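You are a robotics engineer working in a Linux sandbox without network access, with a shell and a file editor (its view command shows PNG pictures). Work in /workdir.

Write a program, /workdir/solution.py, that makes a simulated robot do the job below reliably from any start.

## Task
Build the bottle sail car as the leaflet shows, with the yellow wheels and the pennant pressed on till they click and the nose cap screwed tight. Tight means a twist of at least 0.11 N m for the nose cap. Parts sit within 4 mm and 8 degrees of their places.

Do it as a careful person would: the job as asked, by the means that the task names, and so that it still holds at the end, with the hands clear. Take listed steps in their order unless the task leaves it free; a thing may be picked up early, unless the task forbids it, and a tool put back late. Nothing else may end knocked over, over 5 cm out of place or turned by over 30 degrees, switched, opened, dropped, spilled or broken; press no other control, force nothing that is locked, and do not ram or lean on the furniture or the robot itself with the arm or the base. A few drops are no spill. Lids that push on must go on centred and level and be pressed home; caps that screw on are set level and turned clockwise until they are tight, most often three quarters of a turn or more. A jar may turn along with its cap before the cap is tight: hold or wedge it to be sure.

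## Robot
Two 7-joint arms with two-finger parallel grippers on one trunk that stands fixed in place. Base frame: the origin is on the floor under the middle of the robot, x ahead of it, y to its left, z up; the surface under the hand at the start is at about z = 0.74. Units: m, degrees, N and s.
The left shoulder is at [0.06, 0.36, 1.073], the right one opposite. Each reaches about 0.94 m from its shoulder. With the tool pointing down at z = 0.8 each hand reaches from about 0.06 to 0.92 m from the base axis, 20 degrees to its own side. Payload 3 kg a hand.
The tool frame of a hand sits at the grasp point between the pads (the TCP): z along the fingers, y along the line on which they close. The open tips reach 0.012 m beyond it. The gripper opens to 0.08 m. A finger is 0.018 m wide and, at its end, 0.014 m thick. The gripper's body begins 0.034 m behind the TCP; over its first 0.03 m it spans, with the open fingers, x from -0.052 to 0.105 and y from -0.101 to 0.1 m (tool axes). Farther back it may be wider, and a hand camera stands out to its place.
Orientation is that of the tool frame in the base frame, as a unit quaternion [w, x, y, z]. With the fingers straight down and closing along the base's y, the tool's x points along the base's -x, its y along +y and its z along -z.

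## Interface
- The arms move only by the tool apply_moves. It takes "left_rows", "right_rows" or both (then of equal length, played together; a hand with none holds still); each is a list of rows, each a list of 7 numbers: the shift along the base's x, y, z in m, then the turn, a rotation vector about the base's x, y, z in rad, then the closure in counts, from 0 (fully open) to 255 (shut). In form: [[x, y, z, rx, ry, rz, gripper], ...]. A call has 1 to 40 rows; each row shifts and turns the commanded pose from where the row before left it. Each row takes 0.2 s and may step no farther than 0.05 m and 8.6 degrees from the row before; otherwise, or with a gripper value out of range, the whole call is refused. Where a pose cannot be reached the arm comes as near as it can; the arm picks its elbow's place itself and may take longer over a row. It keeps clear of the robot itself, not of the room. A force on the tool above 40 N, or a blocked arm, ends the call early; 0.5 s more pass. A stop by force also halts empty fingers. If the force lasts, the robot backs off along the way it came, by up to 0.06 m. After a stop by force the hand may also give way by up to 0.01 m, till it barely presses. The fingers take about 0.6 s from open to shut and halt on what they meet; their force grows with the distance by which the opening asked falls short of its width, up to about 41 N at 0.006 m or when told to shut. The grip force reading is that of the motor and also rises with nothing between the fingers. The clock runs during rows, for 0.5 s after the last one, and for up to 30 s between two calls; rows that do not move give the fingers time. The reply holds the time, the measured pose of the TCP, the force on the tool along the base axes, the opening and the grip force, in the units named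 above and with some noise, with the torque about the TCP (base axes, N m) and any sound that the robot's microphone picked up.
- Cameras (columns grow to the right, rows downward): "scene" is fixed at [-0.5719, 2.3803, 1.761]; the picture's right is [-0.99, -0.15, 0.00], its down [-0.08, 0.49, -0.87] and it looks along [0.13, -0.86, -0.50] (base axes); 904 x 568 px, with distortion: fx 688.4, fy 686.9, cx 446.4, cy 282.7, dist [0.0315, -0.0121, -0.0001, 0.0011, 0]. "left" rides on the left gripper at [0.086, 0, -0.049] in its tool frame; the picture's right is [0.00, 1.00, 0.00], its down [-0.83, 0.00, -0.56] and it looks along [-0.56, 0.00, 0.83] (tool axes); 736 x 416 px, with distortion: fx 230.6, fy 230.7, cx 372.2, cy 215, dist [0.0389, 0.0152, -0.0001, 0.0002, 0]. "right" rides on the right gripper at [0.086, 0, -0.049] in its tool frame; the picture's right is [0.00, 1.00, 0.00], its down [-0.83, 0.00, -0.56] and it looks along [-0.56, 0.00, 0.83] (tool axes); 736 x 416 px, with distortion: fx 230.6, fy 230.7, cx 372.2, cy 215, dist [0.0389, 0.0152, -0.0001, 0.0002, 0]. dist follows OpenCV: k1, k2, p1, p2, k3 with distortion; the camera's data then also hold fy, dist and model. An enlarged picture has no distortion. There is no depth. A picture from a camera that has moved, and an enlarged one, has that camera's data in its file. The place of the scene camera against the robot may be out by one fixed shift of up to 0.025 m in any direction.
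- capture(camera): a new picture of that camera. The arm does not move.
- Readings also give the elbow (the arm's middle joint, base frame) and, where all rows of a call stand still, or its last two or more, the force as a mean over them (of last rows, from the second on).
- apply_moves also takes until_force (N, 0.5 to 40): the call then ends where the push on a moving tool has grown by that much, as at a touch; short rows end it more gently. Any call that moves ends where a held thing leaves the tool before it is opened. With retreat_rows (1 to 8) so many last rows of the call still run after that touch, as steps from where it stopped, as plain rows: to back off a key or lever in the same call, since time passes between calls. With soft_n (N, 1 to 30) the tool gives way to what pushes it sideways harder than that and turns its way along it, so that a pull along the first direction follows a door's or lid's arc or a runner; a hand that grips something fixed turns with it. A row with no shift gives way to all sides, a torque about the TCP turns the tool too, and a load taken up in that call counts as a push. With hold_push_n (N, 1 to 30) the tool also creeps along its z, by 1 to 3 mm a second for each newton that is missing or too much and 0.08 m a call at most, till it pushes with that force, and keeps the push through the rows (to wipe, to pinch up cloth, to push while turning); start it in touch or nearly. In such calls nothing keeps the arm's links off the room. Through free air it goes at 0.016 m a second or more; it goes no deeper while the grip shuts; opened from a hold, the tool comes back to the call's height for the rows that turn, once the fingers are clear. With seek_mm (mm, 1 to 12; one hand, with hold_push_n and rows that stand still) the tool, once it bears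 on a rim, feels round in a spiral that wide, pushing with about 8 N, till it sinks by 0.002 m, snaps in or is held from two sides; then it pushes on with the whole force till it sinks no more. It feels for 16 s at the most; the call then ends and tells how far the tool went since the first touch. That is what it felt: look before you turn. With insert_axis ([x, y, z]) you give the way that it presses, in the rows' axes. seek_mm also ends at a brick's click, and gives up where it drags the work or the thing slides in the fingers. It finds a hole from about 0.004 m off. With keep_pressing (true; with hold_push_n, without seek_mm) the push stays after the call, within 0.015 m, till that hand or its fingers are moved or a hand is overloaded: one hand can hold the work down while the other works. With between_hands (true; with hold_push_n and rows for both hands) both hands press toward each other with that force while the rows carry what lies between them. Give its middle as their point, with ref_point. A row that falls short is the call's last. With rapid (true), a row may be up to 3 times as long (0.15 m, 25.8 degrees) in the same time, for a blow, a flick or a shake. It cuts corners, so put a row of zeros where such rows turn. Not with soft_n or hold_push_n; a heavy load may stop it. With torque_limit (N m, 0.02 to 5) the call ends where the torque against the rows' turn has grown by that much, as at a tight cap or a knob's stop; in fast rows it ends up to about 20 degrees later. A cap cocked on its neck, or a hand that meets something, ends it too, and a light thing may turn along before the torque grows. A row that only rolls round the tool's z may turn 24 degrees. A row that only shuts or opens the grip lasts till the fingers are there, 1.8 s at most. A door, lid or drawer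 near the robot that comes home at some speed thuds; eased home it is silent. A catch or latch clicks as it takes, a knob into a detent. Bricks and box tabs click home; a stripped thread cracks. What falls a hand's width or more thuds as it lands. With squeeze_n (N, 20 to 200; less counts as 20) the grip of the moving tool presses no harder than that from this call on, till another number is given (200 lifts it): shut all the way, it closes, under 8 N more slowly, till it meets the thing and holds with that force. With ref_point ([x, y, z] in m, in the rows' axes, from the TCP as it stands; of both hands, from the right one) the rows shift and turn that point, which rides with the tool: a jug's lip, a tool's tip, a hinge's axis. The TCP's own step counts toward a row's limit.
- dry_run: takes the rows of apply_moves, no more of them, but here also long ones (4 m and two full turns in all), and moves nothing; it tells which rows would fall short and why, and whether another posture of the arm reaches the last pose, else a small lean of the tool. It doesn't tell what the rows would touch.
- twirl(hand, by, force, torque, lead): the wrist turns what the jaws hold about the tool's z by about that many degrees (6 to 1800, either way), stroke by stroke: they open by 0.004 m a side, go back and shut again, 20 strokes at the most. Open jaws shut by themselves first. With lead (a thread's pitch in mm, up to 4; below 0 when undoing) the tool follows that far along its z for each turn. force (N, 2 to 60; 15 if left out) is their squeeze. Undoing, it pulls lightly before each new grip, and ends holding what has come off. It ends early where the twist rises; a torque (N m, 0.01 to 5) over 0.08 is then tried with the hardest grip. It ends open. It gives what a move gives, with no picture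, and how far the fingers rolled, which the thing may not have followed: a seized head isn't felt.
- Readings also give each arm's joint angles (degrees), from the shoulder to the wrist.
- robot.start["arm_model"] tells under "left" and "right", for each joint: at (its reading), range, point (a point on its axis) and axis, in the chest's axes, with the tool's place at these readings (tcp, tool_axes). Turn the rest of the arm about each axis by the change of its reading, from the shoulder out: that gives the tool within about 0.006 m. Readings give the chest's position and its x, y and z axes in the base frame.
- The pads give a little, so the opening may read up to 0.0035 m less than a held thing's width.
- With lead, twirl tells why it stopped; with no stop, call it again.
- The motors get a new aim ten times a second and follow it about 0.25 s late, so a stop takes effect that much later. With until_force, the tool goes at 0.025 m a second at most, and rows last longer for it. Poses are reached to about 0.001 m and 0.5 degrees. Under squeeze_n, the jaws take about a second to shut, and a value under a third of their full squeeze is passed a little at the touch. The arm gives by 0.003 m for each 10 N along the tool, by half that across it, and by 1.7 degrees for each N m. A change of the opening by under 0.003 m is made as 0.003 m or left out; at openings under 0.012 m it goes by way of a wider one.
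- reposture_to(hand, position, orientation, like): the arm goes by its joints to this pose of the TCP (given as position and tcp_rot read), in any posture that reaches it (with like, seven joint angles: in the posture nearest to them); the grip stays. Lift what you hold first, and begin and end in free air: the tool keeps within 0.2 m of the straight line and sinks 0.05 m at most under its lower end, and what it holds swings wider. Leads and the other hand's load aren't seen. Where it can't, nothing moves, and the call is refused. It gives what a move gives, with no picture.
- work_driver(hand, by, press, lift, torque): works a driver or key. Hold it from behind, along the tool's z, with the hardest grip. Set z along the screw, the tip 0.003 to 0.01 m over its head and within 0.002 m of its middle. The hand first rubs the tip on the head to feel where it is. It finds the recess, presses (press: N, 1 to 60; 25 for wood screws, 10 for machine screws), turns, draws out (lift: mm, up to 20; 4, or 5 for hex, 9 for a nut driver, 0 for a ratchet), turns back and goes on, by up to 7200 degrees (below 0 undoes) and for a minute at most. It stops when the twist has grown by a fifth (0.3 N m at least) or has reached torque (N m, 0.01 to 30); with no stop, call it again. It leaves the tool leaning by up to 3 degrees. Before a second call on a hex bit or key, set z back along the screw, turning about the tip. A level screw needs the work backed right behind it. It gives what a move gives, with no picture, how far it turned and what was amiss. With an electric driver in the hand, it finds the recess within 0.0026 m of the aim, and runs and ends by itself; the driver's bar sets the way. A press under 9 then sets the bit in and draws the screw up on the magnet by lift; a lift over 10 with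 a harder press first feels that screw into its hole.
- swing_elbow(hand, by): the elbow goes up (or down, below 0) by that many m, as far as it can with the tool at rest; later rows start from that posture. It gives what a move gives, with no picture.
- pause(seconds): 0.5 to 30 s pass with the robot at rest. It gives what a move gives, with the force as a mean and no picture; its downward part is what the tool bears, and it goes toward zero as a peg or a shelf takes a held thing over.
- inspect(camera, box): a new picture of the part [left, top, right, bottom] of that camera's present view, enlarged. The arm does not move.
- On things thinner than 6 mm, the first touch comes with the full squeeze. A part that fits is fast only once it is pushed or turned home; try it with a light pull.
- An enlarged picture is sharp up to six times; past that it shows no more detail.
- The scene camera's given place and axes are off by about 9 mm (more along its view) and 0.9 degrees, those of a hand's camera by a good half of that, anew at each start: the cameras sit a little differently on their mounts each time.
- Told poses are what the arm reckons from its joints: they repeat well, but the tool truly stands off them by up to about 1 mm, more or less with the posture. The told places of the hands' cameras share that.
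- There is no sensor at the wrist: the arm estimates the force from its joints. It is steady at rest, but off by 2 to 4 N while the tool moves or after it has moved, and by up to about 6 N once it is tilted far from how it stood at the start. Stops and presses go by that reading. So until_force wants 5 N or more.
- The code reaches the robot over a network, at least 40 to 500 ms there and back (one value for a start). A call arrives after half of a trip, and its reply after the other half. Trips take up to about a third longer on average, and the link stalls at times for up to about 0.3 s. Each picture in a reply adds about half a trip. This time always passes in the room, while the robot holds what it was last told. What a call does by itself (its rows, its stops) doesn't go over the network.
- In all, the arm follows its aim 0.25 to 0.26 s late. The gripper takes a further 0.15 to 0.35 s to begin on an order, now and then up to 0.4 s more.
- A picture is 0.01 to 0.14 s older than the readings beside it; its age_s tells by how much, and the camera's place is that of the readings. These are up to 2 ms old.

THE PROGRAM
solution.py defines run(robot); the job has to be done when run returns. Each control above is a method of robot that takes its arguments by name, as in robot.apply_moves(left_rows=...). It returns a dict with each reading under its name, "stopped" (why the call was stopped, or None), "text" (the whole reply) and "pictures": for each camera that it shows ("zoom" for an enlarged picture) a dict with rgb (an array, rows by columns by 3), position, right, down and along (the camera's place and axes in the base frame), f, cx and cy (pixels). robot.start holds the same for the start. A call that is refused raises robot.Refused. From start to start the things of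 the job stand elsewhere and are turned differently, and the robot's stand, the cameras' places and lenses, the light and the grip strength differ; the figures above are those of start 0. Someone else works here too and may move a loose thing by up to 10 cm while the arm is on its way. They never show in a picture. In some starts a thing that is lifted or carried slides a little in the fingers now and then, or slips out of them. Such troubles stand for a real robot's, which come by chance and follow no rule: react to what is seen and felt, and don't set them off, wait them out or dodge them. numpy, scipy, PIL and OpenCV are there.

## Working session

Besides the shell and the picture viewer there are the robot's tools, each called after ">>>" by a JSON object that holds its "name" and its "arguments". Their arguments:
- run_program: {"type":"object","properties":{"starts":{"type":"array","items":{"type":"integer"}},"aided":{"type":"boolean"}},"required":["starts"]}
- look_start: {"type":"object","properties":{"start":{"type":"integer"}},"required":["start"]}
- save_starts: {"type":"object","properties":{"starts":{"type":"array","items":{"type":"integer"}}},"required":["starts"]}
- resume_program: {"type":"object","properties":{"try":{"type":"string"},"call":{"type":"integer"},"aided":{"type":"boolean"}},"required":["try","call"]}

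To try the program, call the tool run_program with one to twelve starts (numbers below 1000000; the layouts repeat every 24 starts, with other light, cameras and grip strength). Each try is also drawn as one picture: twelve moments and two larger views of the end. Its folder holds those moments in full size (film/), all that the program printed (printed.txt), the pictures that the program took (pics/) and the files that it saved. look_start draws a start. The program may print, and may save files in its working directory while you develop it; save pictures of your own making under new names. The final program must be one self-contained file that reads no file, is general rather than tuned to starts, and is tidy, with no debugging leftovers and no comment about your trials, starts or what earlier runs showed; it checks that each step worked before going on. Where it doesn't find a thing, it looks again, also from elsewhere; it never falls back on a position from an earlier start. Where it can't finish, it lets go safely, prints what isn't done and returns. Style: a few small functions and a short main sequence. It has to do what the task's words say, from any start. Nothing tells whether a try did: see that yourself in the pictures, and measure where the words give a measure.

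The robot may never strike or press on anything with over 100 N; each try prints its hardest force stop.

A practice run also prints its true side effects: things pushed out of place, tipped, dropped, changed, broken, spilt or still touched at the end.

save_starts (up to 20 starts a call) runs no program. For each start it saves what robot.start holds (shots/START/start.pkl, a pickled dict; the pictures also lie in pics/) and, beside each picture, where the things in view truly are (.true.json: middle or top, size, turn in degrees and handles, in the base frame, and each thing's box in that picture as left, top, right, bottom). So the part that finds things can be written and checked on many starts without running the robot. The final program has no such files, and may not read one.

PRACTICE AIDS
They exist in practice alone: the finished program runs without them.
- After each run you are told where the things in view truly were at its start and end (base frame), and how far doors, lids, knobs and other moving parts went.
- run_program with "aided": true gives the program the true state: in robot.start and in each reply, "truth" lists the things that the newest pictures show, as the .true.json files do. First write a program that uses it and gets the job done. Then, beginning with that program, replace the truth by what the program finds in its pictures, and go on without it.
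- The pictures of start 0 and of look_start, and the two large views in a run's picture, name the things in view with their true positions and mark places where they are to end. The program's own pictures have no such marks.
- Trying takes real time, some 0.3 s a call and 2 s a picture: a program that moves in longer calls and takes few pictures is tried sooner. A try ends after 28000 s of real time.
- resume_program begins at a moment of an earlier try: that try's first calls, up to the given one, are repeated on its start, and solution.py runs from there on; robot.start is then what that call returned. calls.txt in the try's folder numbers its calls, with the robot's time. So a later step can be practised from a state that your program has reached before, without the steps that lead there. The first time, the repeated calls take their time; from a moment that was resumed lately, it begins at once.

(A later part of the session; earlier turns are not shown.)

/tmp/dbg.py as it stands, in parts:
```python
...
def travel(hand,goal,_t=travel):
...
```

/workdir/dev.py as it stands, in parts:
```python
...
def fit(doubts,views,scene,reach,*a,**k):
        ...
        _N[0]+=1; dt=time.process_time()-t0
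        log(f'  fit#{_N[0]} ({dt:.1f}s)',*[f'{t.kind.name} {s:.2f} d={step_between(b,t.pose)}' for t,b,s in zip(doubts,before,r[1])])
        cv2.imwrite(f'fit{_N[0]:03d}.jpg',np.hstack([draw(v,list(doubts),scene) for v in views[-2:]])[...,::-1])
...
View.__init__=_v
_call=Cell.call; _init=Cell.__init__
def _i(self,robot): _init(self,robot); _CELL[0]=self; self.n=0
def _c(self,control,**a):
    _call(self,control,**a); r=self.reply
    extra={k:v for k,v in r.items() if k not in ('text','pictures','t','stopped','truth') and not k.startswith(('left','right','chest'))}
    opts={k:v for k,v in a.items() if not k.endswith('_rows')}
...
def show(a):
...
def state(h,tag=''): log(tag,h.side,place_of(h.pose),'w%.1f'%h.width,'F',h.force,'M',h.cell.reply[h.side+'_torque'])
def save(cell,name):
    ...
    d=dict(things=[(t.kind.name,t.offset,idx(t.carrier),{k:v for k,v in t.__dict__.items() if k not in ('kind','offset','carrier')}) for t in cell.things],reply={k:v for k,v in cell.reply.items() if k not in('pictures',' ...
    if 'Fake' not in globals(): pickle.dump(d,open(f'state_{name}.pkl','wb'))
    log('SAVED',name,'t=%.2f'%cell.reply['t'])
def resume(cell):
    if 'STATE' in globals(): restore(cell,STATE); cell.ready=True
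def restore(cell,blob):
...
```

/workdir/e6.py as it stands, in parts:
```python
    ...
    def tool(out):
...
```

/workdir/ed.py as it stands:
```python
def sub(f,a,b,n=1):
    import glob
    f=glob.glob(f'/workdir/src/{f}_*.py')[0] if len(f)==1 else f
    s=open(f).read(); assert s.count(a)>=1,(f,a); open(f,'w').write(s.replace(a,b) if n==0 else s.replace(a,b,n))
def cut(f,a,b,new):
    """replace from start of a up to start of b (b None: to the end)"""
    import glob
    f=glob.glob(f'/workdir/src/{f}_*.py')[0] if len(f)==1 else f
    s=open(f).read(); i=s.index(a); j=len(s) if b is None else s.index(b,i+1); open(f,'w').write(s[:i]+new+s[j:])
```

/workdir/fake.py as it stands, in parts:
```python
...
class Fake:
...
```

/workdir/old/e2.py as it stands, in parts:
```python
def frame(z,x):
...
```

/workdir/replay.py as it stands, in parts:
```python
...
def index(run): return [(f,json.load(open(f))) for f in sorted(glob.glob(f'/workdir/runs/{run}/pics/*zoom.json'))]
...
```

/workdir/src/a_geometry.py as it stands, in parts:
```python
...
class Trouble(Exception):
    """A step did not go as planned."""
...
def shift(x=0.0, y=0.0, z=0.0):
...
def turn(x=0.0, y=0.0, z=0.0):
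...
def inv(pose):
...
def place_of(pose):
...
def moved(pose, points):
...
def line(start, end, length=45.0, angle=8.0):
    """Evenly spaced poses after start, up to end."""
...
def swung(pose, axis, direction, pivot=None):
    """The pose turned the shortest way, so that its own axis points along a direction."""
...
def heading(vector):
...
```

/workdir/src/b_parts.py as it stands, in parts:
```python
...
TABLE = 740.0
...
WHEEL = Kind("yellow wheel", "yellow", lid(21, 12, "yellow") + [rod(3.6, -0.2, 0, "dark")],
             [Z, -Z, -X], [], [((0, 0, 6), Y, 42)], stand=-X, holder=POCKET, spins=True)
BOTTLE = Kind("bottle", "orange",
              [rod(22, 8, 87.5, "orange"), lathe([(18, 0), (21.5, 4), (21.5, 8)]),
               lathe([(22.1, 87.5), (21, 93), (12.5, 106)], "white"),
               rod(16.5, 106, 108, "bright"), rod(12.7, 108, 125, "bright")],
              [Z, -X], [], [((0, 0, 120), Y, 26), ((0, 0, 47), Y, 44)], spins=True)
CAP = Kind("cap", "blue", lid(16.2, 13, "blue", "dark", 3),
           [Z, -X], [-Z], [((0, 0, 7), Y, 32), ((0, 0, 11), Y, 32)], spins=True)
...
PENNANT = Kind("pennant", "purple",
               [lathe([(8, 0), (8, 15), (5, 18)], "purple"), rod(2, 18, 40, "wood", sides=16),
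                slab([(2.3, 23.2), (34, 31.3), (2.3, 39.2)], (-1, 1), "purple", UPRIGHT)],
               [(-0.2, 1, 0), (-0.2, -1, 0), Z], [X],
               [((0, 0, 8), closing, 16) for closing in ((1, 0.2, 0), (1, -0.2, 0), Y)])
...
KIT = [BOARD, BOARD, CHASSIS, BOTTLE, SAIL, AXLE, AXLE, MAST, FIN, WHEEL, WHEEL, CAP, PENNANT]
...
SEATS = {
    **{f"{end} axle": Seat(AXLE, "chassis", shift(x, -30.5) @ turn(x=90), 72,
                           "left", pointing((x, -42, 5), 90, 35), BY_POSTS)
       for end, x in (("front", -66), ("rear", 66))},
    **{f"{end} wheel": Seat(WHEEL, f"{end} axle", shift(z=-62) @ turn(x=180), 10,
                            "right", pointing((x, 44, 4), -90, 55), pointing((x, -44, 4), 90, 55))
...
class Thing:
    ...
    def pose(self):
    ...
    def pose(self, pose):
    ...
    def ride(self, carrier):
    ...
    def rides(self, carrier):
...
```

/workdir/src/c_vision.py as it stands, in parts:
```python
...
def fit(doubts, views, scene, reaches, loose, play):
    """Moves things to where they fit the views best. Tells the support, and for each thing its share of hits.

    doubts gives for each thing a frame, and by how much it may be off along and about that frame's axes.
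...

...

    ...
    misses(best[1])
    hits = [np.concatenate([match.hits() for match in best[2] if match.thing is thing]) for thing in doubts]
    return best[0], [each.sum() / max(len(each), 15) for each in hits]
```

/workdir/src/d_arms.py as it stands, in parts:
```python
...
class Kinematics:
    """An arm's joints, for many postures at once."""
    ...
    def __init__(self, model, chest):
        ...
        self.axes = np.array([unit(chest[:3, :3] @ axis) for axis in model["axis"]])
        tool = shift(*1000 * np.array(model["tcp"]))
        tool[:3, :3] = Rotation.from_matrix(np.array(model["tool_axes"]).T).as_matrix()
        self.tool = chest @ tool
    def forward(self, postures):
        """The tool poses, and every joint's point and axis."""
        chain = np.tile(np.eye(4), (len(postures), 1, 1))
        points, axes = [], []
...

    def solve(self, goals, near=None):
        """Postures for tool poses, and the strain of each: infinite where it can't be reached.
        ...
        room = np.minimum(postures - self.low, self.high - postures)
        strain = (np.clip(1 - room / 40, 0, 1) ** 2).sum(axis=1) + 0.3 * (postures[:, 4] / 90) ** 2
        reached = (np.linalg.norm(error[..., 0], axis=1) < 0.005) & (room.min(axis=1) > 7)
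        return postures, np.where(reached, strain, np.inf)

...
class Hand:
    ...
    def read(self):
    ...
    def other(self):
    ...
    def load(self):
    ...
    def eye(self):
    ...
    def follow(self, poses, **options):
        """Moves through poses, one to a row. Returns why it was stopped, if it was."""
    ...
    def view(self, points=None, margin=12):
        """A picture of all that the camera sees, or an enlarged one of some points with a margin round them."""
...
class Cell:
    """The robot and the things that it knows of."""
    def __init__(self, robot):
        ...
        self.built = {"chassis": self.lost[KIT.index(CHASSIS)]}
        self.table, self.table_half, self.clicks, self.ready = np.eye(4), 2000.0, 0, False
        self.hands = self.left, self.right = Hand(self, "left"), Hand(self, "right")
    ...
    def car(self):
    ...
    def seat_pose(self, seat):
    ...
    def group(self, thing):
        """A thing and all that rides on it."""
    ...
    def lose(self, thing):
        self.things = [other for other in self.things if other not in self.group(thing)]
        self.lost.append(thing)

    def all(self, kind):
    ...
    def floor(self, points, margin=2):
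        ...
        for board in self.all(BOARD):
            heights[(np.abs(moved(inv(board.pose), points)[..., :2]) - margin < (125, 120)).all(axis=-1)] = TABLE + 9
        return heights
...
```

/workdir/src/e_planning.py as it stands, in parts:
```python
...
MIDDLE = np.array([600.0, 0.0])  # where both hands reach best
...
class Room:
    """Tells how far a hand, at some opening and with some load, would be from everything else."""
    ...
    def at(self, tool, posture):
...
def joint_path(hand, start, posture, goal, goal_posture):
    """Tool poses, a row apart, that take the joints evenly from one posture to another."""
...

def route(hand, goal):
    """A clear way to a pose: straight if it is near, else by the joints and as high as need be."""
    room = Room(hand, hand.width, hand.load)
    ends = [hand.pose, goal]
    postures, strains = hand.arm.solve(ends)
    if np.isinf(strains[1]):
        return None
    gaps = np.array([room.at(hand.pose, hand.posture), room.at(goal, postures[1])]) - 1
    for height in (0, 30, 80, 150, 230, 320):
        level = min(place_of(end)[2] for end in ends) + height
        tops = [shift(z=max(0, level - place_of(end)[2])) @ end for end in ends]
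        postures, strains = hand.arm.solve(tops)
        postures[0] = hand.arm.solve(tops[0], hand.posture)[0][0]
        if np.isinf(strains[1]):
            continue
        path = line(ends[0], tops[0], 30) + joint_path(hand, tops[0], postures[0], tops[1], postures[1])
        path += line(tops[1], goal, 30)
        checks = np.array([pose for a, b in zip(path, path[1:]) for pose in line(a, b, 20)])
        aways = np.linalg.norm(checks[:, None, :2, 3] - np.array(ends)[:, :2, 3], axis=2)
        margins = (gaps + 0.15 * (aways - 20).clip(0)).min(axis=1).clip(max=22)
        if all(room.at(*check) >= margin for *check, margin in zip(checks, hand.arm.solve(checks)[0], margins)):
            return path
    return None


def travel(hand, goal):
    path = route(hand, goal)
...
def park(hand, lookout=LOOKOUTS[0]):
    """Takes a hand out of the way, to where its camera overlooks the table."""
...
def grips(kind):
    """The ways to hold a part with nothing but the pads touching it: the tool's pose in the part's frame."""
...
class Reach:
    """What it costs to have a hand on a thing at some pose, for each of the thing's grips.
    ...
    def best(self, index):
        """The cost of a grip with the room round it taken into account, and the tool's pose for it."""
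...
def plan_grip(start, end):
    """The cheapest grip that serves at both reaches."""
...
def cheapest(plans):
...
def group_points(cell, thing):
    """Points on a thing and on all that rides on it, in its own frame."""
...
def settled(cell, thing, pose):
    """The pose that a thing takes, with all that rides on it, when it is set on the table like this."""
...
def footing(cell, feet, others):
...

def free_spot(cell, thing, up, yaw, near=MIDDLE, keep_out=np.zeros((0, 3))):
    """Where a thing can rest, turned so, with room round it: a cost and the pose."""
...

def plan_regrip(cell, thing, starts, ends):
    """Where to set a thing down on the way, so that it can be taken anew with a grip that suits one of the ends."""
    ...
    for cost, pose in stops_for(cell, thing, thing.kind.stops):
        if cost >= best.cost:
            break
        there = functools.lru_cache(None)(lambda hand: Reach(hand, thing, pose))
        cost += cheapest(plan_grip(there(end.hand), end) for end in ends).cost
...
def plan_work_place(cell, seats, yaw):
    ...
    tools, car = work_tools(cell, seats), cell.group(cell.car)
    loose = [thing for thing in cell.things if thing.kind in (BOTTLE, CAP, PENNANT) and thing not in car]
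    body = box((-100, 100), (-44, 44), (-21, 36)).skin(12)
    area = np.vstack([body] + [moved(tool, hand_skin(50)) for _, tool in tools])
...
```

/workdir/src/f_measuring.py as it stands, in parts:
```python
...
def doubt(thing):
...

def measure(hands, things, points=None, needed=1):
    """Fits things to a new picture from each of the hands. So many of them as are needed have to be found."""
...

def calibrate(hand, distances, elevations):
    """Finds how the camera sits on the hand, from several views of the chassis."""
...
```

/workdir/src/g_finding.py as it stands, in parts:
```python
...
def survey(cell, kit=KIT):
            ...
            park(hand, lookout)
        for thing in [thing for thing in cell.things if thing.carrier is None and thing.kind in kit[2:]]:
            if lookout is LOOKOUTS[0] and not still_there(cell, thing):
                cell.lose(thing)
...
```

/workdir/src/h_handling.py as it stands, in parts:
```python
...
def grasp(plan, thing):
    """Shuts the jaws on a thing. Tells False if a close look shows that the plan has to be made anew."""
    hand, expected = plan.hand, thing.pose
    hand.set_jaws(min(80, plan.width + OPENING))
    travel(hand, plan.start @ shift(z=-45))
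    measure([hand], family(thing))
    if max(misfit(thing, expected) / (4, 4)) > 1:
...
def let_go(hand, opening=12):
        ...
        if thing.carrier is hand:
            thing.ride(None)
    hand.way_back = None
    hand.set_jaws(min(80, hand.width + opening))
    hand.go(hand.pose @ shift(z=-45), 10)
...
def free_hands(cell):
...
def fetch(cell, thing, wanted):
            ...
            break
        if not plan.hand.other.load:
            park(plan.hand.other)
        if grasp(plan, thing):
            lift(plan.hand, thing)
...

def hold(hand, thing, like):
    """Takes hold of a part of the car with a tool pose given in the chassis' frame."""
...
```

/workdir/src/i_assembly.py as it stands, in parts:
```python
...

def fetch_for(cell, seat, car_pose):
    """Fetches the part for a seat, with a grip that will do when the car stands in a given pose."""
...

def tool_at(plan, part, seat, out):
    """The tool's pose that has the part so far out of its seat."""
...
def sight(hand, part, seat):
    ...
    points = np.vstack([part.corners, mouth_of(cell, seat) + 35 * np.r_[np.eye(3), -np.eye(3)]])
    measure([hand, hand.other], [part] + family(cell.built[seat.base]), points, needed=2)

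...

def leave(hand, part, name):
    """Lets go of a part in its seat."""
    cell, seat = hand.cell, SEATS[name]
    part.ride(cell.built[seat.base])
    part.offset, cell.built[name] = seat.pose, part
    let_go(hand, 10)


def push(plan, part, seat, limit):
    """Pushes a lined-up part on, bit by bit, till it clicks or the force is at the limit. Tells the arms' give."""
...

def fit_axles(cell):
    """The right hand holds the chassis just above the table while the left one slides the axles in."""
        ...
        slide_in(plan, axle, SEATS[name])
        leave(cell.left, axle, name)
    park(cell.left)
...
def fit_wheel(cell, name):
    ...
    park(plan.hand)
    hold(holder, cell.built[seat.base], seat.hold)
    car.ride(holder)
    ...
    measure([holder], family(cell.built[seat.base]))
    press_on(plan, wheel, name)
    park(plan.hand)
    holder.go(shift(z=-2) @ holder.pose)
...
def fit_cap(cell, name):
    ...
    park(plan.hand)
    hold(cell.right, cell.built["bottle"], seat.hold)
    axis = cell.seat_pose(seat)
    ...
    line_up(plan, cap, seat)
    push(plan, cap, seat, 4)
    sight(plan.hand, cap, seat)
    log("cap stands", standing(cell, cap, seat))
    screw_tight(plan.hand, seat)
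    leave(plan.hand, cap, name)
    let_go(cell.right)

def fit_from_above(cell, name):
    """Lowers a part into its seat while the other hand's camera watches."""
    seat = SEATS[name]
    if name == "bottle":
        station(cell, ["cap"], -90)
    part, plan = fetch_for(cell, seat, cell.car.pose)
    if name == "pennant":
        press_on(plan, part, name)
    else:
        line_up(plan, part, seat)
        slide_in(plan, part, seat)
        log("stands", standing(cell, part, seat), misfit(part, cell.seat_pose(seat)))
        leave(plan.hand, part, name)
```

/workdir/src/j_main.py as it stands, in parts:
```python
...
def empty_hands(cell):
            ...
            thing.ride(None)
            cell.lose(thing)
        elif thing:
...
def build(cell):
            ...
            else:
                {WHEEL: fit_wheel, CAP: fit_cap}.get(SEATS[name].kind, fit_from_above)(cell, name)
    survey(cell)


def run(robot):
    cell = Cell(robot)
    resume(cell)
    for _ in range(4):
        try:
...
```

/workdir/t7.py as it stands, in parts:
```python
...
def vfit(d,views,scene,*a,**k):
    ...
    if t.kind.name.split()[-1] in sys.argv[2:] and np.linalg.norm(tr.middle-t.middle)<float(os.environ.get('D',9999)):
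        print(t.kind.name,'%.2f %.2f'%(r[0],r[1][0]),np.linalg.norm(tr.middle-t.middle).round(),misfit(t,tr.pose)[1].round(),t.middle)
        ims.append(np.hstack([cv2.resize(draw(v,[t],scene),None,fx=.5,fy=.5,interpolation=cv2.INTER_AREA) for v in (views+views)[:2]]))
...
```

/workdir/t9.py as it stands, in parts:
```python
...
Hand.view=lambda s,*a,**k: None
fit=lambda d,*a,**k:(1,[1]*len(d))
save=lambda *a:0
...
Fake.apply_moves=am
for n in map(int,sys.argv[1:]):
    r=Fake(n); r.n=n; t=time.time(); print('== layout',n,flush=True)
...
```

```bash
cd /workdir && python - <<'EOF'
from ed import *
cut('e','def route(hand, goal):','def travel(','''def route(hand, goal):
    """A clear way to a pose: back along the fingers and up as far as need be, across by the joints, and down."""
    room, ends = Room(hand, hand.width, hand.load), np.array([hand.pose, goal])
    postures, strains = hand.arm.solve(ends)
    gaps = np.minimum([room.at(hand.pose, hand.posture), room.at(goal, postures[1])], 10) - 1
    for height, back in itertools.product((0, 30, 80, 150, 230, 320), (0, 50)):
        backs = ends @ shift(z=-back)
        tops = [shift(z=max(0, backs[:, 2, 3].min() + height - pose[2, 3])) @ pose for pose in backs]
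        postures, strains = hand.arm.solve(tops)
        postures[0] = hand.arm.solve(tops[0], hand.posture)[0][0]
        if np.isinf(strains[1]):
            continue
        path = line(ends[0], backs[0], 30) + line(backs[0], tops[0], 30) + tops[:1]
        path += joint_path(hand, tops[0], postures[0], tops[1], postures[1])
        path += tops[1:] + line(tops[1], backs[1], 30) + line(backs[1], goal, 30)
        checks = np.array([pose for a, b in zip(path, path[1:]) for pose in line(a, b, 20)])
        aways = np.linalg.norm(checks[:, None, :2, 3] - ends[:, :2, 3], axis=2)
        margins = (gaps + 0.15 * (aways - 20).clip(0)).min(axis=1).clip(max=22)
        if all(room.at(*check) >= margin for *check, margin in zip(checks, hand.arm.solve(checks)[0], margins)):
            return path
    return None


''')
EOF
cat > /tmp/dbg2.py <<'EOF'
import sys
N=int(sys.argv[1]); sys.argv=['x','0']
src=open('t9.py').read(); exec(src[:src.index('for n in map(int')])
VERB=False
_f=fetch
def fetch(cell,thing,wanted):
    try: return _f(cell,thing,wanted)
    except Trouble as e:
        print(e, show(thing.pose), 'car',show(cell.car.pose))
        for e in wanted():
            ok=[i for i in np.nonzero(np.isfinite(e.least))[0] if e.best(i)[0]<np.inf]
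            print(e.hand.side,'end',np.isfinite(e.least).sum(),len(ok))
            s=Reach(e.hand,thing,thing.pose)
            print('  start',np.isfinite(s.least).sum(),sum(s.best(i)[0]<np.inf for i in np.nonzero(np.isfinite(s.least))[0]))
            for i in np.nonzero(np.isfinite(e.least))[0][:12]:
                g=e.grips[i]; j=e.costs[i].argmin(); print('   ',place_of(g.tool),g.tool[:3,2].round(2).tolist(),'%.2f %.2f'%(e.least[i],e.best(i)[0]),'gap %.1f'%e.rooms(g.width)[0].at(e.tools[i,j],e.postures[i,j]),e.postures[i,j].round(),'start %.2f %.2f'%(s.least[i],s.best(i)[0]))
        raise SystemExit
r=Fake(N); r.n=N; run(r)
EOF
for n in 7 10; do (OMP_NUM_THREADS=1 python /tmp/dbg2.py $n > /tmp/o$n.txt 2>&1 &) ; done; sleep 100; cat /tmp/o7.txt /tmp/o10.txt | cut -c1-200
```

```text
no grip on the cap serves pose[873.  20. 740.] h0 car pose[620.  60. 760.] h-120
left end 28 27
  start 56 2
    [0. 0. 7.] [0.64, 0.0, -0.77] 0.41 1.02 gap 1.6 [-5. 53. 18. 88. 34. 66. 47.] start inf inf
    [-2.6  0.  10.1] [0.64, 0.0, -0.77] 0.41 0.41 gap 4.5 [-5. 53. 18. 87. 34. 67. 48.] start 1.19 inf
    [-5.1  0.  13.1] [0.64, 0.0, -0.77] 0.41 0.41 gap 4.7 [-6. 53. 18. 87. 34. 67. 48.] start 0.99 inf
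    [-3.6  0.   6.6] [0.64, 0.0, -0.77] 0.41 0.48 gap 3.7 [-5. 53. 18. 88. 34. 66. 48.] start 1.20 inf
    [ 1.   0.  10.5] [0.64, 0.0, -0.77] 0.41 0.55 gap 3.4 [-6. 53. 18. 87. 34. 67. 47.] start inf inf
    [-9.1  0.   8.5] [0.64, 0.0, -0.77] 0.41 0.41 gap 4.7 [-5. 52. 18. 88. 34. 67. 48.] start 0.90 inf
    [ 0.1  0.  16.2] [0.64, 0.0, -0.77] 0.41 0.41 gap 4.8 [-6. 54. 18. 87. 34. 67. 47.] start 1.21 inf
    [0. 0. 7.] [0.5, 0.0, -0.87] 0.59 inf gap 0.8 [-8. 58. 20. 82. 38. 75. 45.] start inf inf
    [-2.   0.  10.5] [0.5, 0.0, -0.87] 0.59 0.69 gap 3.6 [-8. 58. 20. 82. 38. 75. 45.] start inf inf
    [-4.   0.  13.9] [0.5, 0.0, -0.87] 0.59 0.59 gap 4.8 [-8. 58. 20. 81. 38. 75. 46.] start inf inf
    [-3.6  0.   7.2] [0.5, 0.0, -0.87] 0.59 0.79 gap 3.2 [-8. 58. 20. 82. 38. 75. 45.] start inf inf
    [ 1.6  0.  10.2] [0.5, 0.0, -0.87] 0.59 1.26 gap 1.3 [-8. 59. 20. 82. 38. 75. 45.] start inf inf
```

```bash
cd /workdir && cat /tmp/o10.txt | cut -c1-200; cat >> /tmp/dbg2.py <<'EOF'
EOF
python - <<'EOF'
s=open('/tmp/dbg2.py').read()
a=s.index("            for i in np.nonzero(np.isfinite(e.least))[0][:12]:"); b=s.index("        raise SystemExit")
s=s[:a]+'''        ends=wanted(); starts=[Reach(h,thing,thing.pose) for h in free_hands(cell)]
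        for st in starts:
            ok=[i for i in np.nonzero(np.isfinite(st.least))[0] if st.best(i)[0]<np.inf]
            print(st.hand.side,len(ok),[(place_of(st.grips[i].tool).round().tolist(),st.grips[i].tool[:3,2].round(2).tolist()) for i in ok[:4]])
        for cost,pose in stops_for(cell,thing,thing.kind.stops)[:14]:
            there={h:Reach(h,thing,pose) for h in cell.hands}
            print('%.2f'%cost,show(pose),pose[2,:3].round(1),'second',['%.2f'%plan_grip(there[e.hand],e).cost for e in ends],'first',['%.2f'%plan_grip(st,there[st.hand]).cost for st in starts])
'''+s[b:]
open('/tmp/dbg2.py','w').write(s)
EOF
for n in 7 0; do (OMP_NUM_THREADS=1 python /tmp/dbg2.py $n > /tmp/o$n.txt 2>&1 &) ; done; sleep 150; cat /tmp/o7.txt /tmp/o0.txt | cut -c1-260
```

```text
no grip on the cap serves pose[547. 471. 737.] h0 car pose[620.  80. 760.] h-120
left end 28 27
  start 182 7
    [0. 0. 7.] [0.64, 0.0, -0.77] 0.41 1.02 gap 1.6 [-7. 53. 18. 88. 34. 67. 46.] start 0.24 inf
    [-2.6  0.  10.1] [0.64, 0.0, -0.77] 0.41 0.41 gap 4.5 [-7. 52. 18. 88. 34. 68. 46.] start 0.24 inf
    [-5.1  0.  13.1] [0.64, 0.0, -0.77] 0.41 0.41 gap 4.7 [-7. 52. 18. 88. 34. 68. 46.] start 0.24 inf
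    [-3.6  0.   6.6] [0.64, 0.0, -0.77] 0.41 0.48 gap 3.7 [-7. 52. 18. 88. 34. 67. 46.] start 0.24 inf
    [ 1.   0.  10.5] [0.64, 0.0, -0.77] 0.41 0.55 gap 3.4 [-7. 53. 18. 88. 33. 68. 46.] start 0.24 inf
    [-9.1  0.   8.5] [0.64, 0.0, -0.77] 0.41 0.41 gap 4.7 [-7. 52. 18. 89. 34. 68. 47.] start 0.24 inf
    [ 0.1  0.  16.2] [0.64, 0.0, -0.77] 0.41 0.41 gap 4.8 [-7. 53. 18. 87. 33. 68. 46.] start 0.24 inf
    [0. 0. 7.] [0.5, 0.0, -0.87] 0.58 inf gap 0.8 [-9. 58. 19. 83. 37. 76. 44.] start 0.13 inf
    [-2.   0.  10.5] [0.5, 0.0, -0.87] 0.58 0.69 gap 3.6 [-10.  58.  19.  82.  37.  76.  45.] start 0.13 inf
    [-4.   0.  13.9] [0.5, 0.0, -0.87] 0.58 0.58 gap 4.8 [-10.  58.  19.  82.  37.  77.  45.] start 0.13 inf
    [-3.6  0.   7.2] [0.5, 0.0, -0.87] 0.59 0.79 gap 3.2 [-9. 57. 19. 83. 37. 76. 45.] start 0.13 inf
    [ 1.6  0.  10.2] [0.5, 0.0, -0.87] 0.58 1.26 gap 1.3 [-10.  58.  19.  82.  37.  76.  44.] start 0.13 inf
no grip on the cap serves pose[873.  20. 740.] h0 car pose[620.  60. 760.] h-120
left end 28 27
  start 56 2
left 2 [([-0.0, 0.0, 16.0], [-0.64, 0.0, -0.77]), ([-0.0, 0.0, 20.0], [-0.64, 0.0, -0.77])]
right 0 []
0.42 pose[695. -30. 740.] h0 [0. 0. 1.] second ['inf'] first ['inf', 'inf']
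0.44 pose[704.   0. 756.] h0 [-1.  0.  0.] second ['inf'] first ['inf', 'inf']
0.44 pose[704.  -3. 756.] h30 [-1.  0.  0.] second ['inf'] first ['inf', 'inf']
0.44 pose[707.  -6. 756.] h60 [-1.  0.  0.] second ['inf'] first ['inf', 'inf']
0.44 pose[710.  -6. 756.] h90 [-1.  0.  0.] second ['inf'] first ['inf', 'inf']
0.44 pose[713.  -6. 756.] h120 [-1.  0.  0.] second ['inf'] first ['inf', 'inf']
0.44 pose[716.  -3. 756.] h150 [-1.  0.  0.] second ['inf'] first ['inf', 'inf']
0.44 pose[716.  -0. 756.] h180 [-1.  0.  0.] second ['inf'] first ['inf', 'inf']
0.44 pose[716.   3. 756.] h-150 [-1.  0.  0.] second ['inf'] first ['inf', 'inf']
0.44 pose[713.   6. 756.] h-120 [-1.  0.  0.] second ['inf'] first ['inf', 'inf']
0.44 pose[710.   6. 756.] h-90 [-1.  0.  0.] second ['inf'] first ['inf', 'inf']
0.44 pose[707.   6. 756.] h-60 [-1.  0.  0.] second ['inf'] first ['inf', 'inf']
0.44 pose[704.   3. 756.] h-30 [-1.  0.  0.] second ['inf'] first ['inf', 'inf']
```

```bash
cd /workdir && cat /tmp/o0.txt | cut -c1-200 | head -8; python - <<'EOF'
from ed import *
# pooled scores
sub('c','''    """Moves things to where they fit the views best. Tells the support, and for each thing its share of hits.
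''','''    """Moves things to where they fit the views best. Tells the support, and for each thing its hits.
''')
sub('c','''    hits = [np.concatenate([match.hits() for match in best[2] if match.thing is thing]) for thing in doubts]
    return best[0], [each.sum() / max(len(each), 15) for each in hits]
''','''    return best[0], [np.concatenate([match.hits() for match in best[2] if match.thing is thing]) for thing in doubts]
''')
cut('f','def measure(','def calibrate(','''def measure(hands, things, points=None):
    """Fits things to a new picture from each of the hands. The first one has to be found, and the rest together."""
    views = [hand.view(things[0].corners if points is None else points) for hand in hands]
    _, hits = fit({thing: doubt(thing) for thing in things}, views, hands[0].cell.things, (2, 5, 12), views[1:],
                  hands[-1].play)
    for thing, some in zip(things, (hits[0], np.concatenate([[]] + hits[1:]))):
        if some.sum() < 0.4 * max(len(some), 15):
            raise Trouble(f"the {thing.kind.name} is not where it was")


''')
sub('i',', points, needed=2)',', points)')
sub('dev.py',"{t.kind.name} {s:.2f} d=","{t.kind.name} {s.sum()/max(len(s),1):.2f}/{len(s)} d=")
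sub('t9.py',"fit=lambda d,*a,**k:(1,[1]*len(d))","fit=lambda d,*a,**k:(1,[np.ones(20)]*len(d))")
# several spots
cut('e','def free_spot(','def plan_regrip(','''def free_spots(cell, thing, up, yaw, near=MIDDLE, keep_out=np.zeros((0, 3))):
    """Some places, well apart, where a thing can rest turned so with room round it: a cost and the pose."""
    pose = turn(z=yaw) @ swung(np.eye(4), up, Z) @ shift(*-thing.kind.middle)
    points = moved(pose, group_points(cell, thing))
    foot, height = np.unique((points[:, :2] / 12).round(), axis=0) * 12, np.ptp(points[:, 2])
    others = np.vstack([other.skin for other in cell.things if other is not thing and not other.rides(thing)]
                       + [keep_out[keep_out[:, 2] < TABLE + height + 40]])
    places = np.array(list(itertools.product(range(440, 840, 15), range(-600, 700, 15))), float)
    places = places[np.linalg.norm(places - near, axis=1) < 450]
    gaps, wanted = footing(cell, places[:, None] + foot, others), 60 + height / 2
    costs = np.linalg.norm(places - near, axis=1) / 250 + 1.8 * (1 - gaps / wanted).clip(0)
    costs[gaps < 14] = np.inf
    for _ in range(5):
        if costs.min() < np.inf:
            place = places[costs.argmin()]
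            yield costs.min(), settled(cell, thing, shift(*place) @ pose)
            costs[np.linalg.norm(places - place, axis=1) < 70] = np.inf


def stops_for(cell, thing, ups, **wishes):
    """Free spots for a thing, in each way that it can rest and be turned, the best first."""
    stops = [stop for up in ups for yaw in ((0,) if thing.kind.spins and abs(up[2]) == 1 else range(0, 360, 30))
             for stop in free_spots(cell, thing, up, yaw, **wishes)]
    return sorted(stops, key=lambda stop: stop[0])


''')
sub('e','''    loose = [thing for thing in cell.things if thing.kind in (BOTTLE, CAP, PENNANT) and thing not in car]
''','''    loose = [thing for thing in cell.things if thing.kind in KIT[3:] and thing not in car and not holder_of(cell, thing)]
''')
# pennant in two stages
cut('i','def fetch_for(','def tool_at(','''def fetch_for(cell, seat, car_pose, spins=(0,)):
    """Fetches the part for a seat, with a grip that will do when the car stands in a given pose."""
    part, motion = loose_part(cell, seat.kind), car_pose @ inv(cell.car.pose)
    pose, way = motion @ cell.seat_pose(seat), motion[:3, :3] @ way_out(cell, seat)
    hands = [getattr(cell, seat.side)] if seat.side else cell.hands
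    like = car_pose @ seat.tool if seat.side else None
    return part, fetch(cell, part, lambda: [Reach(hand, part, pose @ turn(z=spin), 10, like, way, car_pose)
                                            for hand in hands for spin in spins])


''')
cut('i','def leave(','def fit_axles(','''def leave(hand, part, name, seat):
    """Lets go of a part in its seat."""
    part.ride(hand.cell.built[seat.base])
    part.offset, hand.cell.built[name] = seat.pose, part
    let_go(hand, 10)


def push(plan, part, seat, limit):
    """Pushes a lined-up part on, bit by bit, till it clicks or the force is at the limit. Tells the arms' give."""
    hand, cell = plan.hand, plan.hand.cell
    way, idle, clicks = way_out(cell, seat), hand.force, cell.clicks
    start, pushed = standing(cell, part, seat)[0], 0
    while cell.clicks == clicks and (hand.force - idle) @ way < limit and pushed < start + 3 + 1.3 * limit:
        pushed += 1.5
        hand.follow([shift(*-1.5 * way) @ hand.pose] * 3)
        log("push", pushed, "out %.1f off %.1f" % standing(cell, part, seat), "F %.1f" % ((hand.force - idle) @ way), hand.force - idle, hand.other.force)
    return pushed - start + standing(cell, part, seat)[0]


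def press_on(plan, part, name):
    """Presses a lined-up part on till it clicks, and lets go of it."""
    hand, cell, seat = plan.hand, plan.hand.cell, SEATS[name]
    clicks, give = cell.clicks, push(plan, part, seat, 33)
    hand.follow([shift(*give * way_out(cell, seat)) @ hand.pose] * 3)
    state(hand, "eased")
    if cell.clicks == clicks:
        raise Trouble(f"the {name} did not click")
    cell.fast.add(name)
    leave(hand, part, name, seat)


''')
sub('i','leave(cell.left, axle, name)','leave(cell.left, axle, name, SEATS[name])')
sub('i','leave(plan.hand, cap, name)','leave(plan.hand, cap, name, seat)')
sub('i','''    press_on(plan, wheel, name)
''','''    line_up(plan, wheel, seat)
    plan.hand.follow([tool_at(plan, wheel, seat, seat.stroke + 2)] * 3)
    press_on(plan, wheel, name)
''')
sub('i','''    push(plan, cap, seat, 4)
''','''    plan.hand.follow([tool_at(plan, cap, seat, seat.stroke + 2)] * 3)
    push(plan, cap, seat, 4)
''')
cut('i','def fit_from_above(',None,'''def fit_from_above(cell, name):
    """Lowers a part into its seat while the other hand's camera watches. The pennant may point anywhere as yet."""
    seat, loosely = SEATS[name], name == "pennant"
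    if name == "bottle":
        station(cell, ["cap"], -90)
    part, plan = fetch_for(cell, seat, cell.car.pose, range(0, 360, 30 if loosely else 360))
    seat = seat._replace(pose=inv(cell.built[seat.base].pose) @ plan.pose) if loosely else seat
    line_up(plan, part, seat)
    slide_in(plan, part, seat, 3 * loosely)
    log("stands", standing(cell, part, seat), misfit(part, cell.seat_pose(seat)))
    leave(plan.hand, part, name, seat)


def press_pennant(cell, name):
    """Takes the pennant from above, turns it aft on the mast and presses it on."""
    part, seat = cell.built[name], SEATS[name]
    for _ in range(3):
        plan = cheapest(plan_grip(Reach(hand, part, part.pose, 12), Reach(hand, part, cell.seat_pose(seat), 10))
                        for hand in cell.hands)
        if plan.cost < np.inf and grasp(plan, part):
            part.ride(plan.hand)
            spin_on_seat(plan, part, seat)
            return press_on(plan, part, name)
    raise Trouble("the pennant can't be held")


def spin_on_seat(plan, part, seat):
    """Turns a held part about its seat's line till it points the right way."""
    hand, home = plan.hand, plan.hand.cell.seat_pose(seat)
    for _ in range(2):
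        angle = heading(part.pose[:3, 0]) - heading(home[:3, 0])
        roll = (hand.posture[6] + angle - Kinematics.EASY[6] + 180) % 360 + Kinematics.EASY[6] - 180 - hand.posture[6]
        about = shift(*place_of(part.pose))
        hand.follow([about @ turn(z=-step) @ inv(about) @ hand.pose
                     for step in np.r_[np.linspace(0, roll, int(abs(roll) / 5) + 2), roll, roll]])
        measure([hand], [part])
''')
sub('d','self.clicks, self.ready = np.eye(4), 2000.0, 0, False','self.clicks, self.ready, self.fast = np.eye(4), 2000.0, 0, False, set()')
sub('j','''                {WHEEL: fit_wheel, CAP: fit_cap}.get(SEATS[name].kind, fit_from_above)(cell, name)
''','''                {WHEEL: fit_wheel, CAP: fit_cap}.get(SEATS[name].kind, fit_from_above)(cell, name)
    if "pennant" not in cell.fast:
        save(cell, "press")
        survey(cell)
        press_pennant(cell, "pennant")
''')
sub('j','range(4)','range(8)')
# dev: postures
sub('dev.py',"    extra={k:v","""    if 'Fake' not in globals():
        for h in self.hands:
            if h.side+'_rows' in a: print(h.side,r['t'],*h.posture,*h.pose[:3].ravel().round(4),*h.force,*h.torque,*h.other.force,*h.other.torque,file=_POST,flush=True)
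    extra={k:v""")
sub('dev.py',"_call=Cell.call;","_POST=open('postures.txt' if 'Fake' not in globals() and not os.path.exists('src') else '/dev/null','w')\n_call=Cell.call;")
EOF
python - <<'EOF'
import pickle,numpy as np
s=pickle.load(open('/workdir/shots/1/start.pkl','rb')); m=s['arm_model']['left']; print(m['axis'][6], m['tool_axes'])
EOF
OMP_NUM_THREADS=1 timeout 550 python t9.py 0 2>&1 | cut -c1-230 | tail -22
```

```text
   fake: near limit right [  5.2  55.   38.1 102.6  13.3   2.4 113.8] t 49
   fake: near limit right [  0.4  52.5  40.7 107.    6.9   2.3 118.9] t 148
   fake: near limit right [ -6.8  63.   42.8 118.  -17.9 -15.2 121.3] t 223
no grip on the pennant serves pose[ 641. -239.  757.] h81 car pose[620. 140. 760.] h-120
left end 199 199
  start 142 5
right end 165 165
  start 242 23
[0.0003, -0.0001, 1.0] [[-1.0, -0.0005, 0.0003], [-0.0005, 1.0, 0.0001], [-0.0003, 0.0001, -1.0]]
 951.2 TROUBLE the pennant can't be held
 951.2 empty_hands 
the pennant can't be held; trying again
 951.2 TROUBLE the pennant can't be held
 951.2 empty_hands 
the pennant can't be held; trying again
 951.2 TROUBLE the pennant can't be held
 951.2 empty_hands 
the pennant can't be held; trying again
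 951.2 TROUBLE the pennant can't be held
 951.2 empty_hands 
the pennant can't be held; trying again
 951.2 TROUBLE the pennant can't be held
 951.2 empty_hands 
the pennant can't be held; trying again
 951.2 TROUBLE the pennant can't be held
 951.2 empty_hands 
the pennant can't be held; trying again
 951.2 TROUBLE the pennant can't be held
 951.2 empty_hands 
Not done: 
   built 10 sim 951 s, calls 443, cpu 424 s
```

```bash
cd /workdir && python - <<'EOF'
from ed import *
sub('i','''        angle = heading(part.pose[:3, 0]) - heading(home[:3, 0])
''','''        angle = heading(home[:3, 0]) - heading(part.pose[:3, 0])
''')
sub('i','turn(z=-step) @ inv(about)','turn(z=step) @ inv(about)')
sub('d','''+ 0.3 * (postures[:, 4] / 90) ** 2
''','''+ 0.3 * (postures[:, 4] / 90) ** 2
        strain += np.clip(1 - np.abs(postures[:, 5]) / 20, 0, 1)  # a straight wrist turns unpredictably
''')
EOF
cat > /tmp/dbg.py <<'EOF'
import sys
sys.argv=['x']
exec(open('t9.py').read())
r=Fake(0); r.n=0; cell=Cell(r); get_bearings(cell)
car=cell.car; car.pose=shift(620,140,761)@turn(z=-120)
for n,seat in SEATS.items():
    p=loose_part(cell,seat.kind); p.ride(cell.built[seat.base]); p.offset=seat.pose; cell.built[n]=p
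p.offset=seat.pose@turn(z=100)
for h in cell.hands:
    s=Reach(h,p,p.pose,12); e=Reach(h,p,cell.seat_pose(seat),10)
    ok=np.isfinite(s.least+e.least)
    print(h.side,np.isfinite(s.least).sum(),np.isfinite(e.least).sum(),ok.sum(),show(plan_grip(s,e)))
    for i in np.argsort(s.least+e.least)[:10]:
        g=s.grips[i]; print(place_of(g.tool),g.tool[:3,2].round(2).tolist(),g.tool[:3,1].round(2).tolist(),round(s.best(i)[0],2),round(e.best(i)[0],2), round(s.rooms(16)[0].at(s.tools[i,0],s.postures[i,0]),1), round(e.rooms(16)[0].at(e.tools[i,0],e.postures[i,0]),1))
EOF
OMP_NUM_THREADS=1 python /tmp/dbg.py
```

```text
left 217 199 154 plan(left c=0.36 w=16 at [596.  98. 945.] z[ 0. -0. -1.] x[-0.9  0.3 -0. ] -> [596.  98. 945.] z[-0. -0. -1.] x[ 0.5  0.9 -0. ])
[-6.  0. 15.] [0.0, 0.0, -1.0] [0.0, 1.0, 0.0] 0.0 0.0 6.0 5.0
[-0.  0. 16.] [0.0, 0.0, -1.0] [0.0, 1.0, 0.0] 0.0 0.0 6.0 5.0
[-0.  0. 12.] [0.0, 0.0, -1.0] [0.0, 1.0, 0.0] 0.0 0.0 5.0 5.0
[ 6.  0. 15.] [0.0, 0.0, -1.0] [0.0, 1.0, 0.0] 0.0 0.0 6.0 5.0
[-3.  0. 10.] [0.0, 0.0, -1.0] [0.0, 1.0, 0.0] 0.25 0.25 3.0 3.0
[ 3.  0. 10.] [0.0, 0.0, -1.0] [0.0, 1.0, 0.0] 0.25 0.25 3.0 3.0
[-7.1  0.  13.9] [0.17, 0.0, -0.98] [0.0, 1.0, 0.0] 0.02 0.02 6.0 5.0
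[-1.4  0.  15.9] [0.17, 0.0, -0.98] [0.0, 1.0, 0.0] 0.02 0.02 6.0 5.0
[-3.3  0.   9.4] [0.17, 0.0, -0.98] [0.0, 1.0, 0.0] 0.22 0.23 3.2 3.2
[-0.7  0.  11.9] [0.17, 0.0, -0.98] [0.0, 1.0, 0.0] 0.02 0.02 5.1 4.9
right 168 165 94 plan(right c=0.36 w=16 at [596.  98. 945.] z[ 0. -0. -1.] x[ 0.9 -0.3  0. ] -> [596.  98. 945.] z[-0. -0. -1.] x[-0.5 -0.9  0. ])
[ 6.  0. 15.] [0.0, 0.0, -1.0] [0.0, -1.0, 0.0] 0.0 0.0 6.0 5.0
[-0.  0. 16.] [0.0, 0.0, -1.0] [0.0, -1.0, 0.0] 0.0 0.0 6.0 5.0
[-6. -0. 15.] [0.0, 0.0, -1.0] [0.0, -1.0, 0.0] 0.0 0.0 6.0 5.0
[-0.  0. 12.] [0.0, 0.0, -1.0] [0.0, -1.0, 0.0] 0.0 0.0 5.0 5.0
[ 3.  0. 10.] [0.0, 0.0, -1.0] [0.0, -1.0, 0.0] 0.25 0.25 3.0 3.0
[-3. -0. 10.] [0.0, 0.0, -1.0] [0.0, -1.0, 0.0] 0.25 0.25 3.0 3.0
[ 7.1  0.  13.9] [-0.17, 0.0, -0.98] [0.0, -1.0, -0.0] 0.02 0.01 6.0 5.0
[3.3 0.  9.4] [-0.17, 0.0, -0.98] [0.0, -1.0, -0.0] 0.22 0.22 3.2 3.2
[ 0.7  0.  11.9] [-0.17, 0.0, -0.98] [0.0, -1.0, -0.0] 0.02 0.01 5.1 4.7
[ 1.4  0.  15.9] [-0.17, 0.0, -0.98] [0.0, -1.0, -0.0] 0.02 0.01 6.0 5.0
```

```bash
cd /workdir && python - <<'EOF'
from ed import *
sub('d','''        tool = shift(*1000 * np.array(model["tcp"]))
''','''        self.twists = np.zeros((7, 4, 4))
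        self.twists[:, :3, :3] = np.cross(np.eye(3), self.axes[:, None])
        self.twists[:, :3, 3] = np.cross(self.points, self.axes)
        tool = shift(*1000 * np.array(model["tcp"]))
''')
cut('d','''        chain = np.tile(np.eye(4), (len(postures), 1, 1))''','''    def solve(''','''        angles = np.radians(postures - self.zero)[..., None, None]
        chain = np.eye(4) + np.sin(angles) * self.twists + (1 - np.cos(angles)) * (self.twists @ self.twists)
        for joint in range(1, 7):
            chain[:, joint] = chain[:, joint - 1] @ chain[:, joint]
        points, axes = (np.einsum("pjab,jb->pja", chain[..., :3, :3], each) for each in (self.points, self.axes))
        return chain[:, 6] @ self.tool, points + place_of(chain), axes

''')
sub('e','''        if cost >= best.cost:
            break
        there =''','''        if cost + 1.5 >= best.cost:
            break
        there =''')
sub('d',', self.fast = np.eye(4), 2000.0, 0, False, set()',' = np.eye(4), 2000.0, 0, False')
sub('d','''        self.things = [other for other in self.things if other not in self.group(thing)]
''','''        thing.ride(None)
        self.things = [other for other in self.things if other not in self.group(thing)]
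''')
sub('j','''            thing.ride(None)
            cell.lose(thing)''','''            cell.lose(thing)''')
sub('g','''        for thing in [thing for thing in cell.things if thing.carrier is None and thing.kind in kit[2:]]:
''','''        for thing in [thing for thing in cell.things if thing.kind in kit[2:] and thing not in cell.group(cell.car)[1:]]:
''')
sub('j','''    if "pennant" not in cell.fast:
        save(cell, "press")
        survey(cell)
        press_pennant(cell, "pennant")
''','')
sub('j','{WHEEL: fit_wheel, CAP: fit_cap}','{WHEEL: fit_wheel, CAP: fit_cap, PENNANT: fit_pennant}')
sub('j','range(2)','range(8)')
sub('dev.py',"    d['fast']=cell.fast\n",""); sub('dev.py',"; cell.fast=d.get('fast',set())","")
sub('i','    cell.fast.add(name)\n','')
cut('i','def leave(','def push(','''def leave(hand, part, name):
    """Lets go of a part in its seat."""
    cell, seat = hand.cell, SEATS[name]
    part.ride(cell.built[seat.base])
    part.offset, cell.built[name] = seat.pose, part
    let_go(hand, 10)


''')
sub('i','leave(cell.left, axle, name, SEATS[name])','leave(cell.left, axle, name)')
sub('i','leave(plan.hand, cap, name, seat)','leave(plan.hand, cap, name)')
sub('i','leave(hand, part, name, seat)','leave(hand, part, name)')
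cut('i','def fit_from_above(',None,'''def fit_from_above(cell, name):
    """Lowers a part into its seat while the other hand's camera watches."""
    seat = SEATS[name]
    if name == "bottle":
        station(cell, ["cap"], -90)
    part, plan = fetch_for(cell, seat, cell.car.pose)
    line_up(plan, part, seat)
    slide_in(plan, part, seat)
    log("stands", standing(cell, part, seat), misfit(part, cell.seat_pose(seat)))
    leave(plan.hand, part, name)


def turn_aft(hand, part, seat):
    """Turns a held part about its own upright axis, the way that the wrist allows, till it points as in its seat."""
    for _ in range(2):
        angle = heading(hand.cell.seat_pose(seat)[:3, 0]) - heading(part.pose[:3, 0])
        slack = Kinematics.EASY[6] - hand.posture[6]
        roll, about = (angle - slack + 180) % 360 - 180 + slack, shift(*place_of(part.pose))
        hand.follow([about @ turn(z=step) @ inv(about) @ hand.pose
                     for step in np.r_[np.linspace(0, roll, int(abs(roll) / 5) + 2), roll, roll]])
        measure([hand], [part])


def fit_pennant(cell, name):
    """Sets the pennant loosely on the mast, pointing anywhere. Then takes it from above, turns it and presses it on."""
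    seat, mast = SEATS[name], cell.built["mast"]
    part, plan = fetch_for(cell, seat, cell.car.pose, range(0, 360, 30))
    loosely = seat._replace(pose=inv(mast.pose) @ plan.pose)
    line_up(plan, part, loosely)
    slide_in(plan, part, loosely, 3)
    log("stands", standing(cell, part, seat))
    part.ride(mast)
    let_go(plan.hand, 10)
    plan = hold(part, lambda: [(Reach(hand, part, part.pose), Reach(hand, part, cell.seat_pose(seat), 10))
                               for hand in cell.hands])
    part.ride(plan.hand)
    plan.hand.way_back = shift(z=30) @ plan.hand.pose
    turn_aft(plan.hand, part, seat)
    press_on(plan, part, name)
''')
cut('h','def hold(',None,'''def hold(thing, ways):
    """Takes hold of a part of the car, with a grip that serves at both reaches of one of the ways."""
    for _ in range(3):
        plan = cheapest(plan_grip(*way) for way in ways())
        if plan.cost < np.inf and grasp(plan, thing):
            return plan
    raise Trouble(f"the {thing.kind.name} can't be held")


def hold_like(hand, thing, like):
    """Takes hold of a part of the car with a tool pose given in the chassis' frame."""
    def ways():
        tool = hand.cell.car.pose @ like
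        return [[Reach(hand, thing, thing.pose, like=tool, way=-tool[:3, 2])] * 2]

    return hold(thing, ways)
''')
sub('i','hold(holder, cell','hold_like(holder, cell'); sub('i','hold(cell.right, cell','hold_like(cell.right, cell')
sub('h','''        if not plan.hand.other.load:
            park(plan.hand.other)
        if grasp(''','''        if grasp(''')
sub('h','''    hand, expected = plan.hand, thing.pose
''','''    hand, expected = plan.hand, thing.pose
    if not hand.other.load:
        park(hand.other)
''')
EOF
grep -n "park(plan.hand)" src/i_assembly.py; cat > /tmp/prof.py <<'EOF'
import sys,cProfile,pstats
sys.argv=['x','0']
cProfile.run(open('t9.py').read(),'/tmp/prof.out')
pstats.Stats('/tmp/prof.out').sort_stats('cumtime').print_stats(22)
EOF
(OMP_NUM_THREADS=1 timeout 500 python t9.py 7 15 > /tmp/o7.txt 2>&1 &); OMP_NUM_THREADS=1 timeout 570 python /tmp/prof.py > /tmp/o0.txt 2>&1; grep -n "TROUB\|near lim\|built" /tmp/o0.txt | cut -c1-250 | head -20; tail -25 /tmp/o0.txt | cut -c1-130; cat /tmp/o7.txt
```

```text
141:    park(plan.hand)
149:    park(plan.hand)
177:    park(plan.hand)
13:   fake: near limit right [  5.1  55.1  38.1 102.6  13.1   2.4 114. ] t 48
30:   fake: near limit right [  0.4  52.5  40.7 107.    6.9   2.3 118.9] t 148
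47:   fake: near limit right [ -6.8  63.   42.8 118.  -17.9 -15.2 121.3] t 223
142:   built 10 sim 894 s, calls 407, cpu 363 s
151:    387/1    0.062    0.000  364.648  364.648 {built-in method builtins.exec}
157:133047/20919    0.420    0.000  252.728    0.012 {built-in method builtins.min}
   ncalls  tottime  percall  cumtime  percall filename:lineno(function)
    387/1    0.062    0.000  364.648  364.648 {built-in method builtins.exec}
        1    0.000    0.000  362.708  362.708 <string>:1696(run)
        1    0.000    0.000  362.705  362.705 <string>:1680(build)
   108/52    0.002    0.000  345.429    6.643 <string>:1771(g)
       12    0.001    0.000  306.548   25.546 <string>:1362(fetch)
       10    0.000    0.000  282.554   28.255 <string>:1437(fetch_for)
133047/20919    0.420    0.000  252.728    0.012 {built-in method builtins.min}
        6    0.009    0.001  247.452   41.242 <string>:991(plan_regrip)
      631    0.003    0.000  247.266    0.392 <string>:939(cheapest)
     4130   61.907    0.015  234.040    0.057 <string>:554(solve)
     5007    0.018    0.000  216.735    0.043 <string>:998(<genexpr>)
      762    0.613    0.001  202.092    0.265 <string>:889(__init__)
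      653    0.005    0.000  167.570    0.257 <string>:997(<lambda>)
   139394   50.263    0.000  107.043    0.001 <string>:545(forward)
        1    0.000    0.000  102.650  102.650 <string>:1587(fit_cap)
        1    0.000    0.000  100.633  100.633 <string>:1629(fit_pennant)
        2    0.000    0.000   86.471   43.235 <string>:1551(fit_wheel)
    47163   30.662    0.001   82.372    0.002 <string>:755(at)
     4799    0.912    0.000   79.658    0.017 <string>:925(plan_grip)
    21001    0.710    0.000   78.338    0.004 <string>:910(best)
   418182    2.033    0.000   55.459    0.000 <string>:551(<genexpr>)


== layout 7
```

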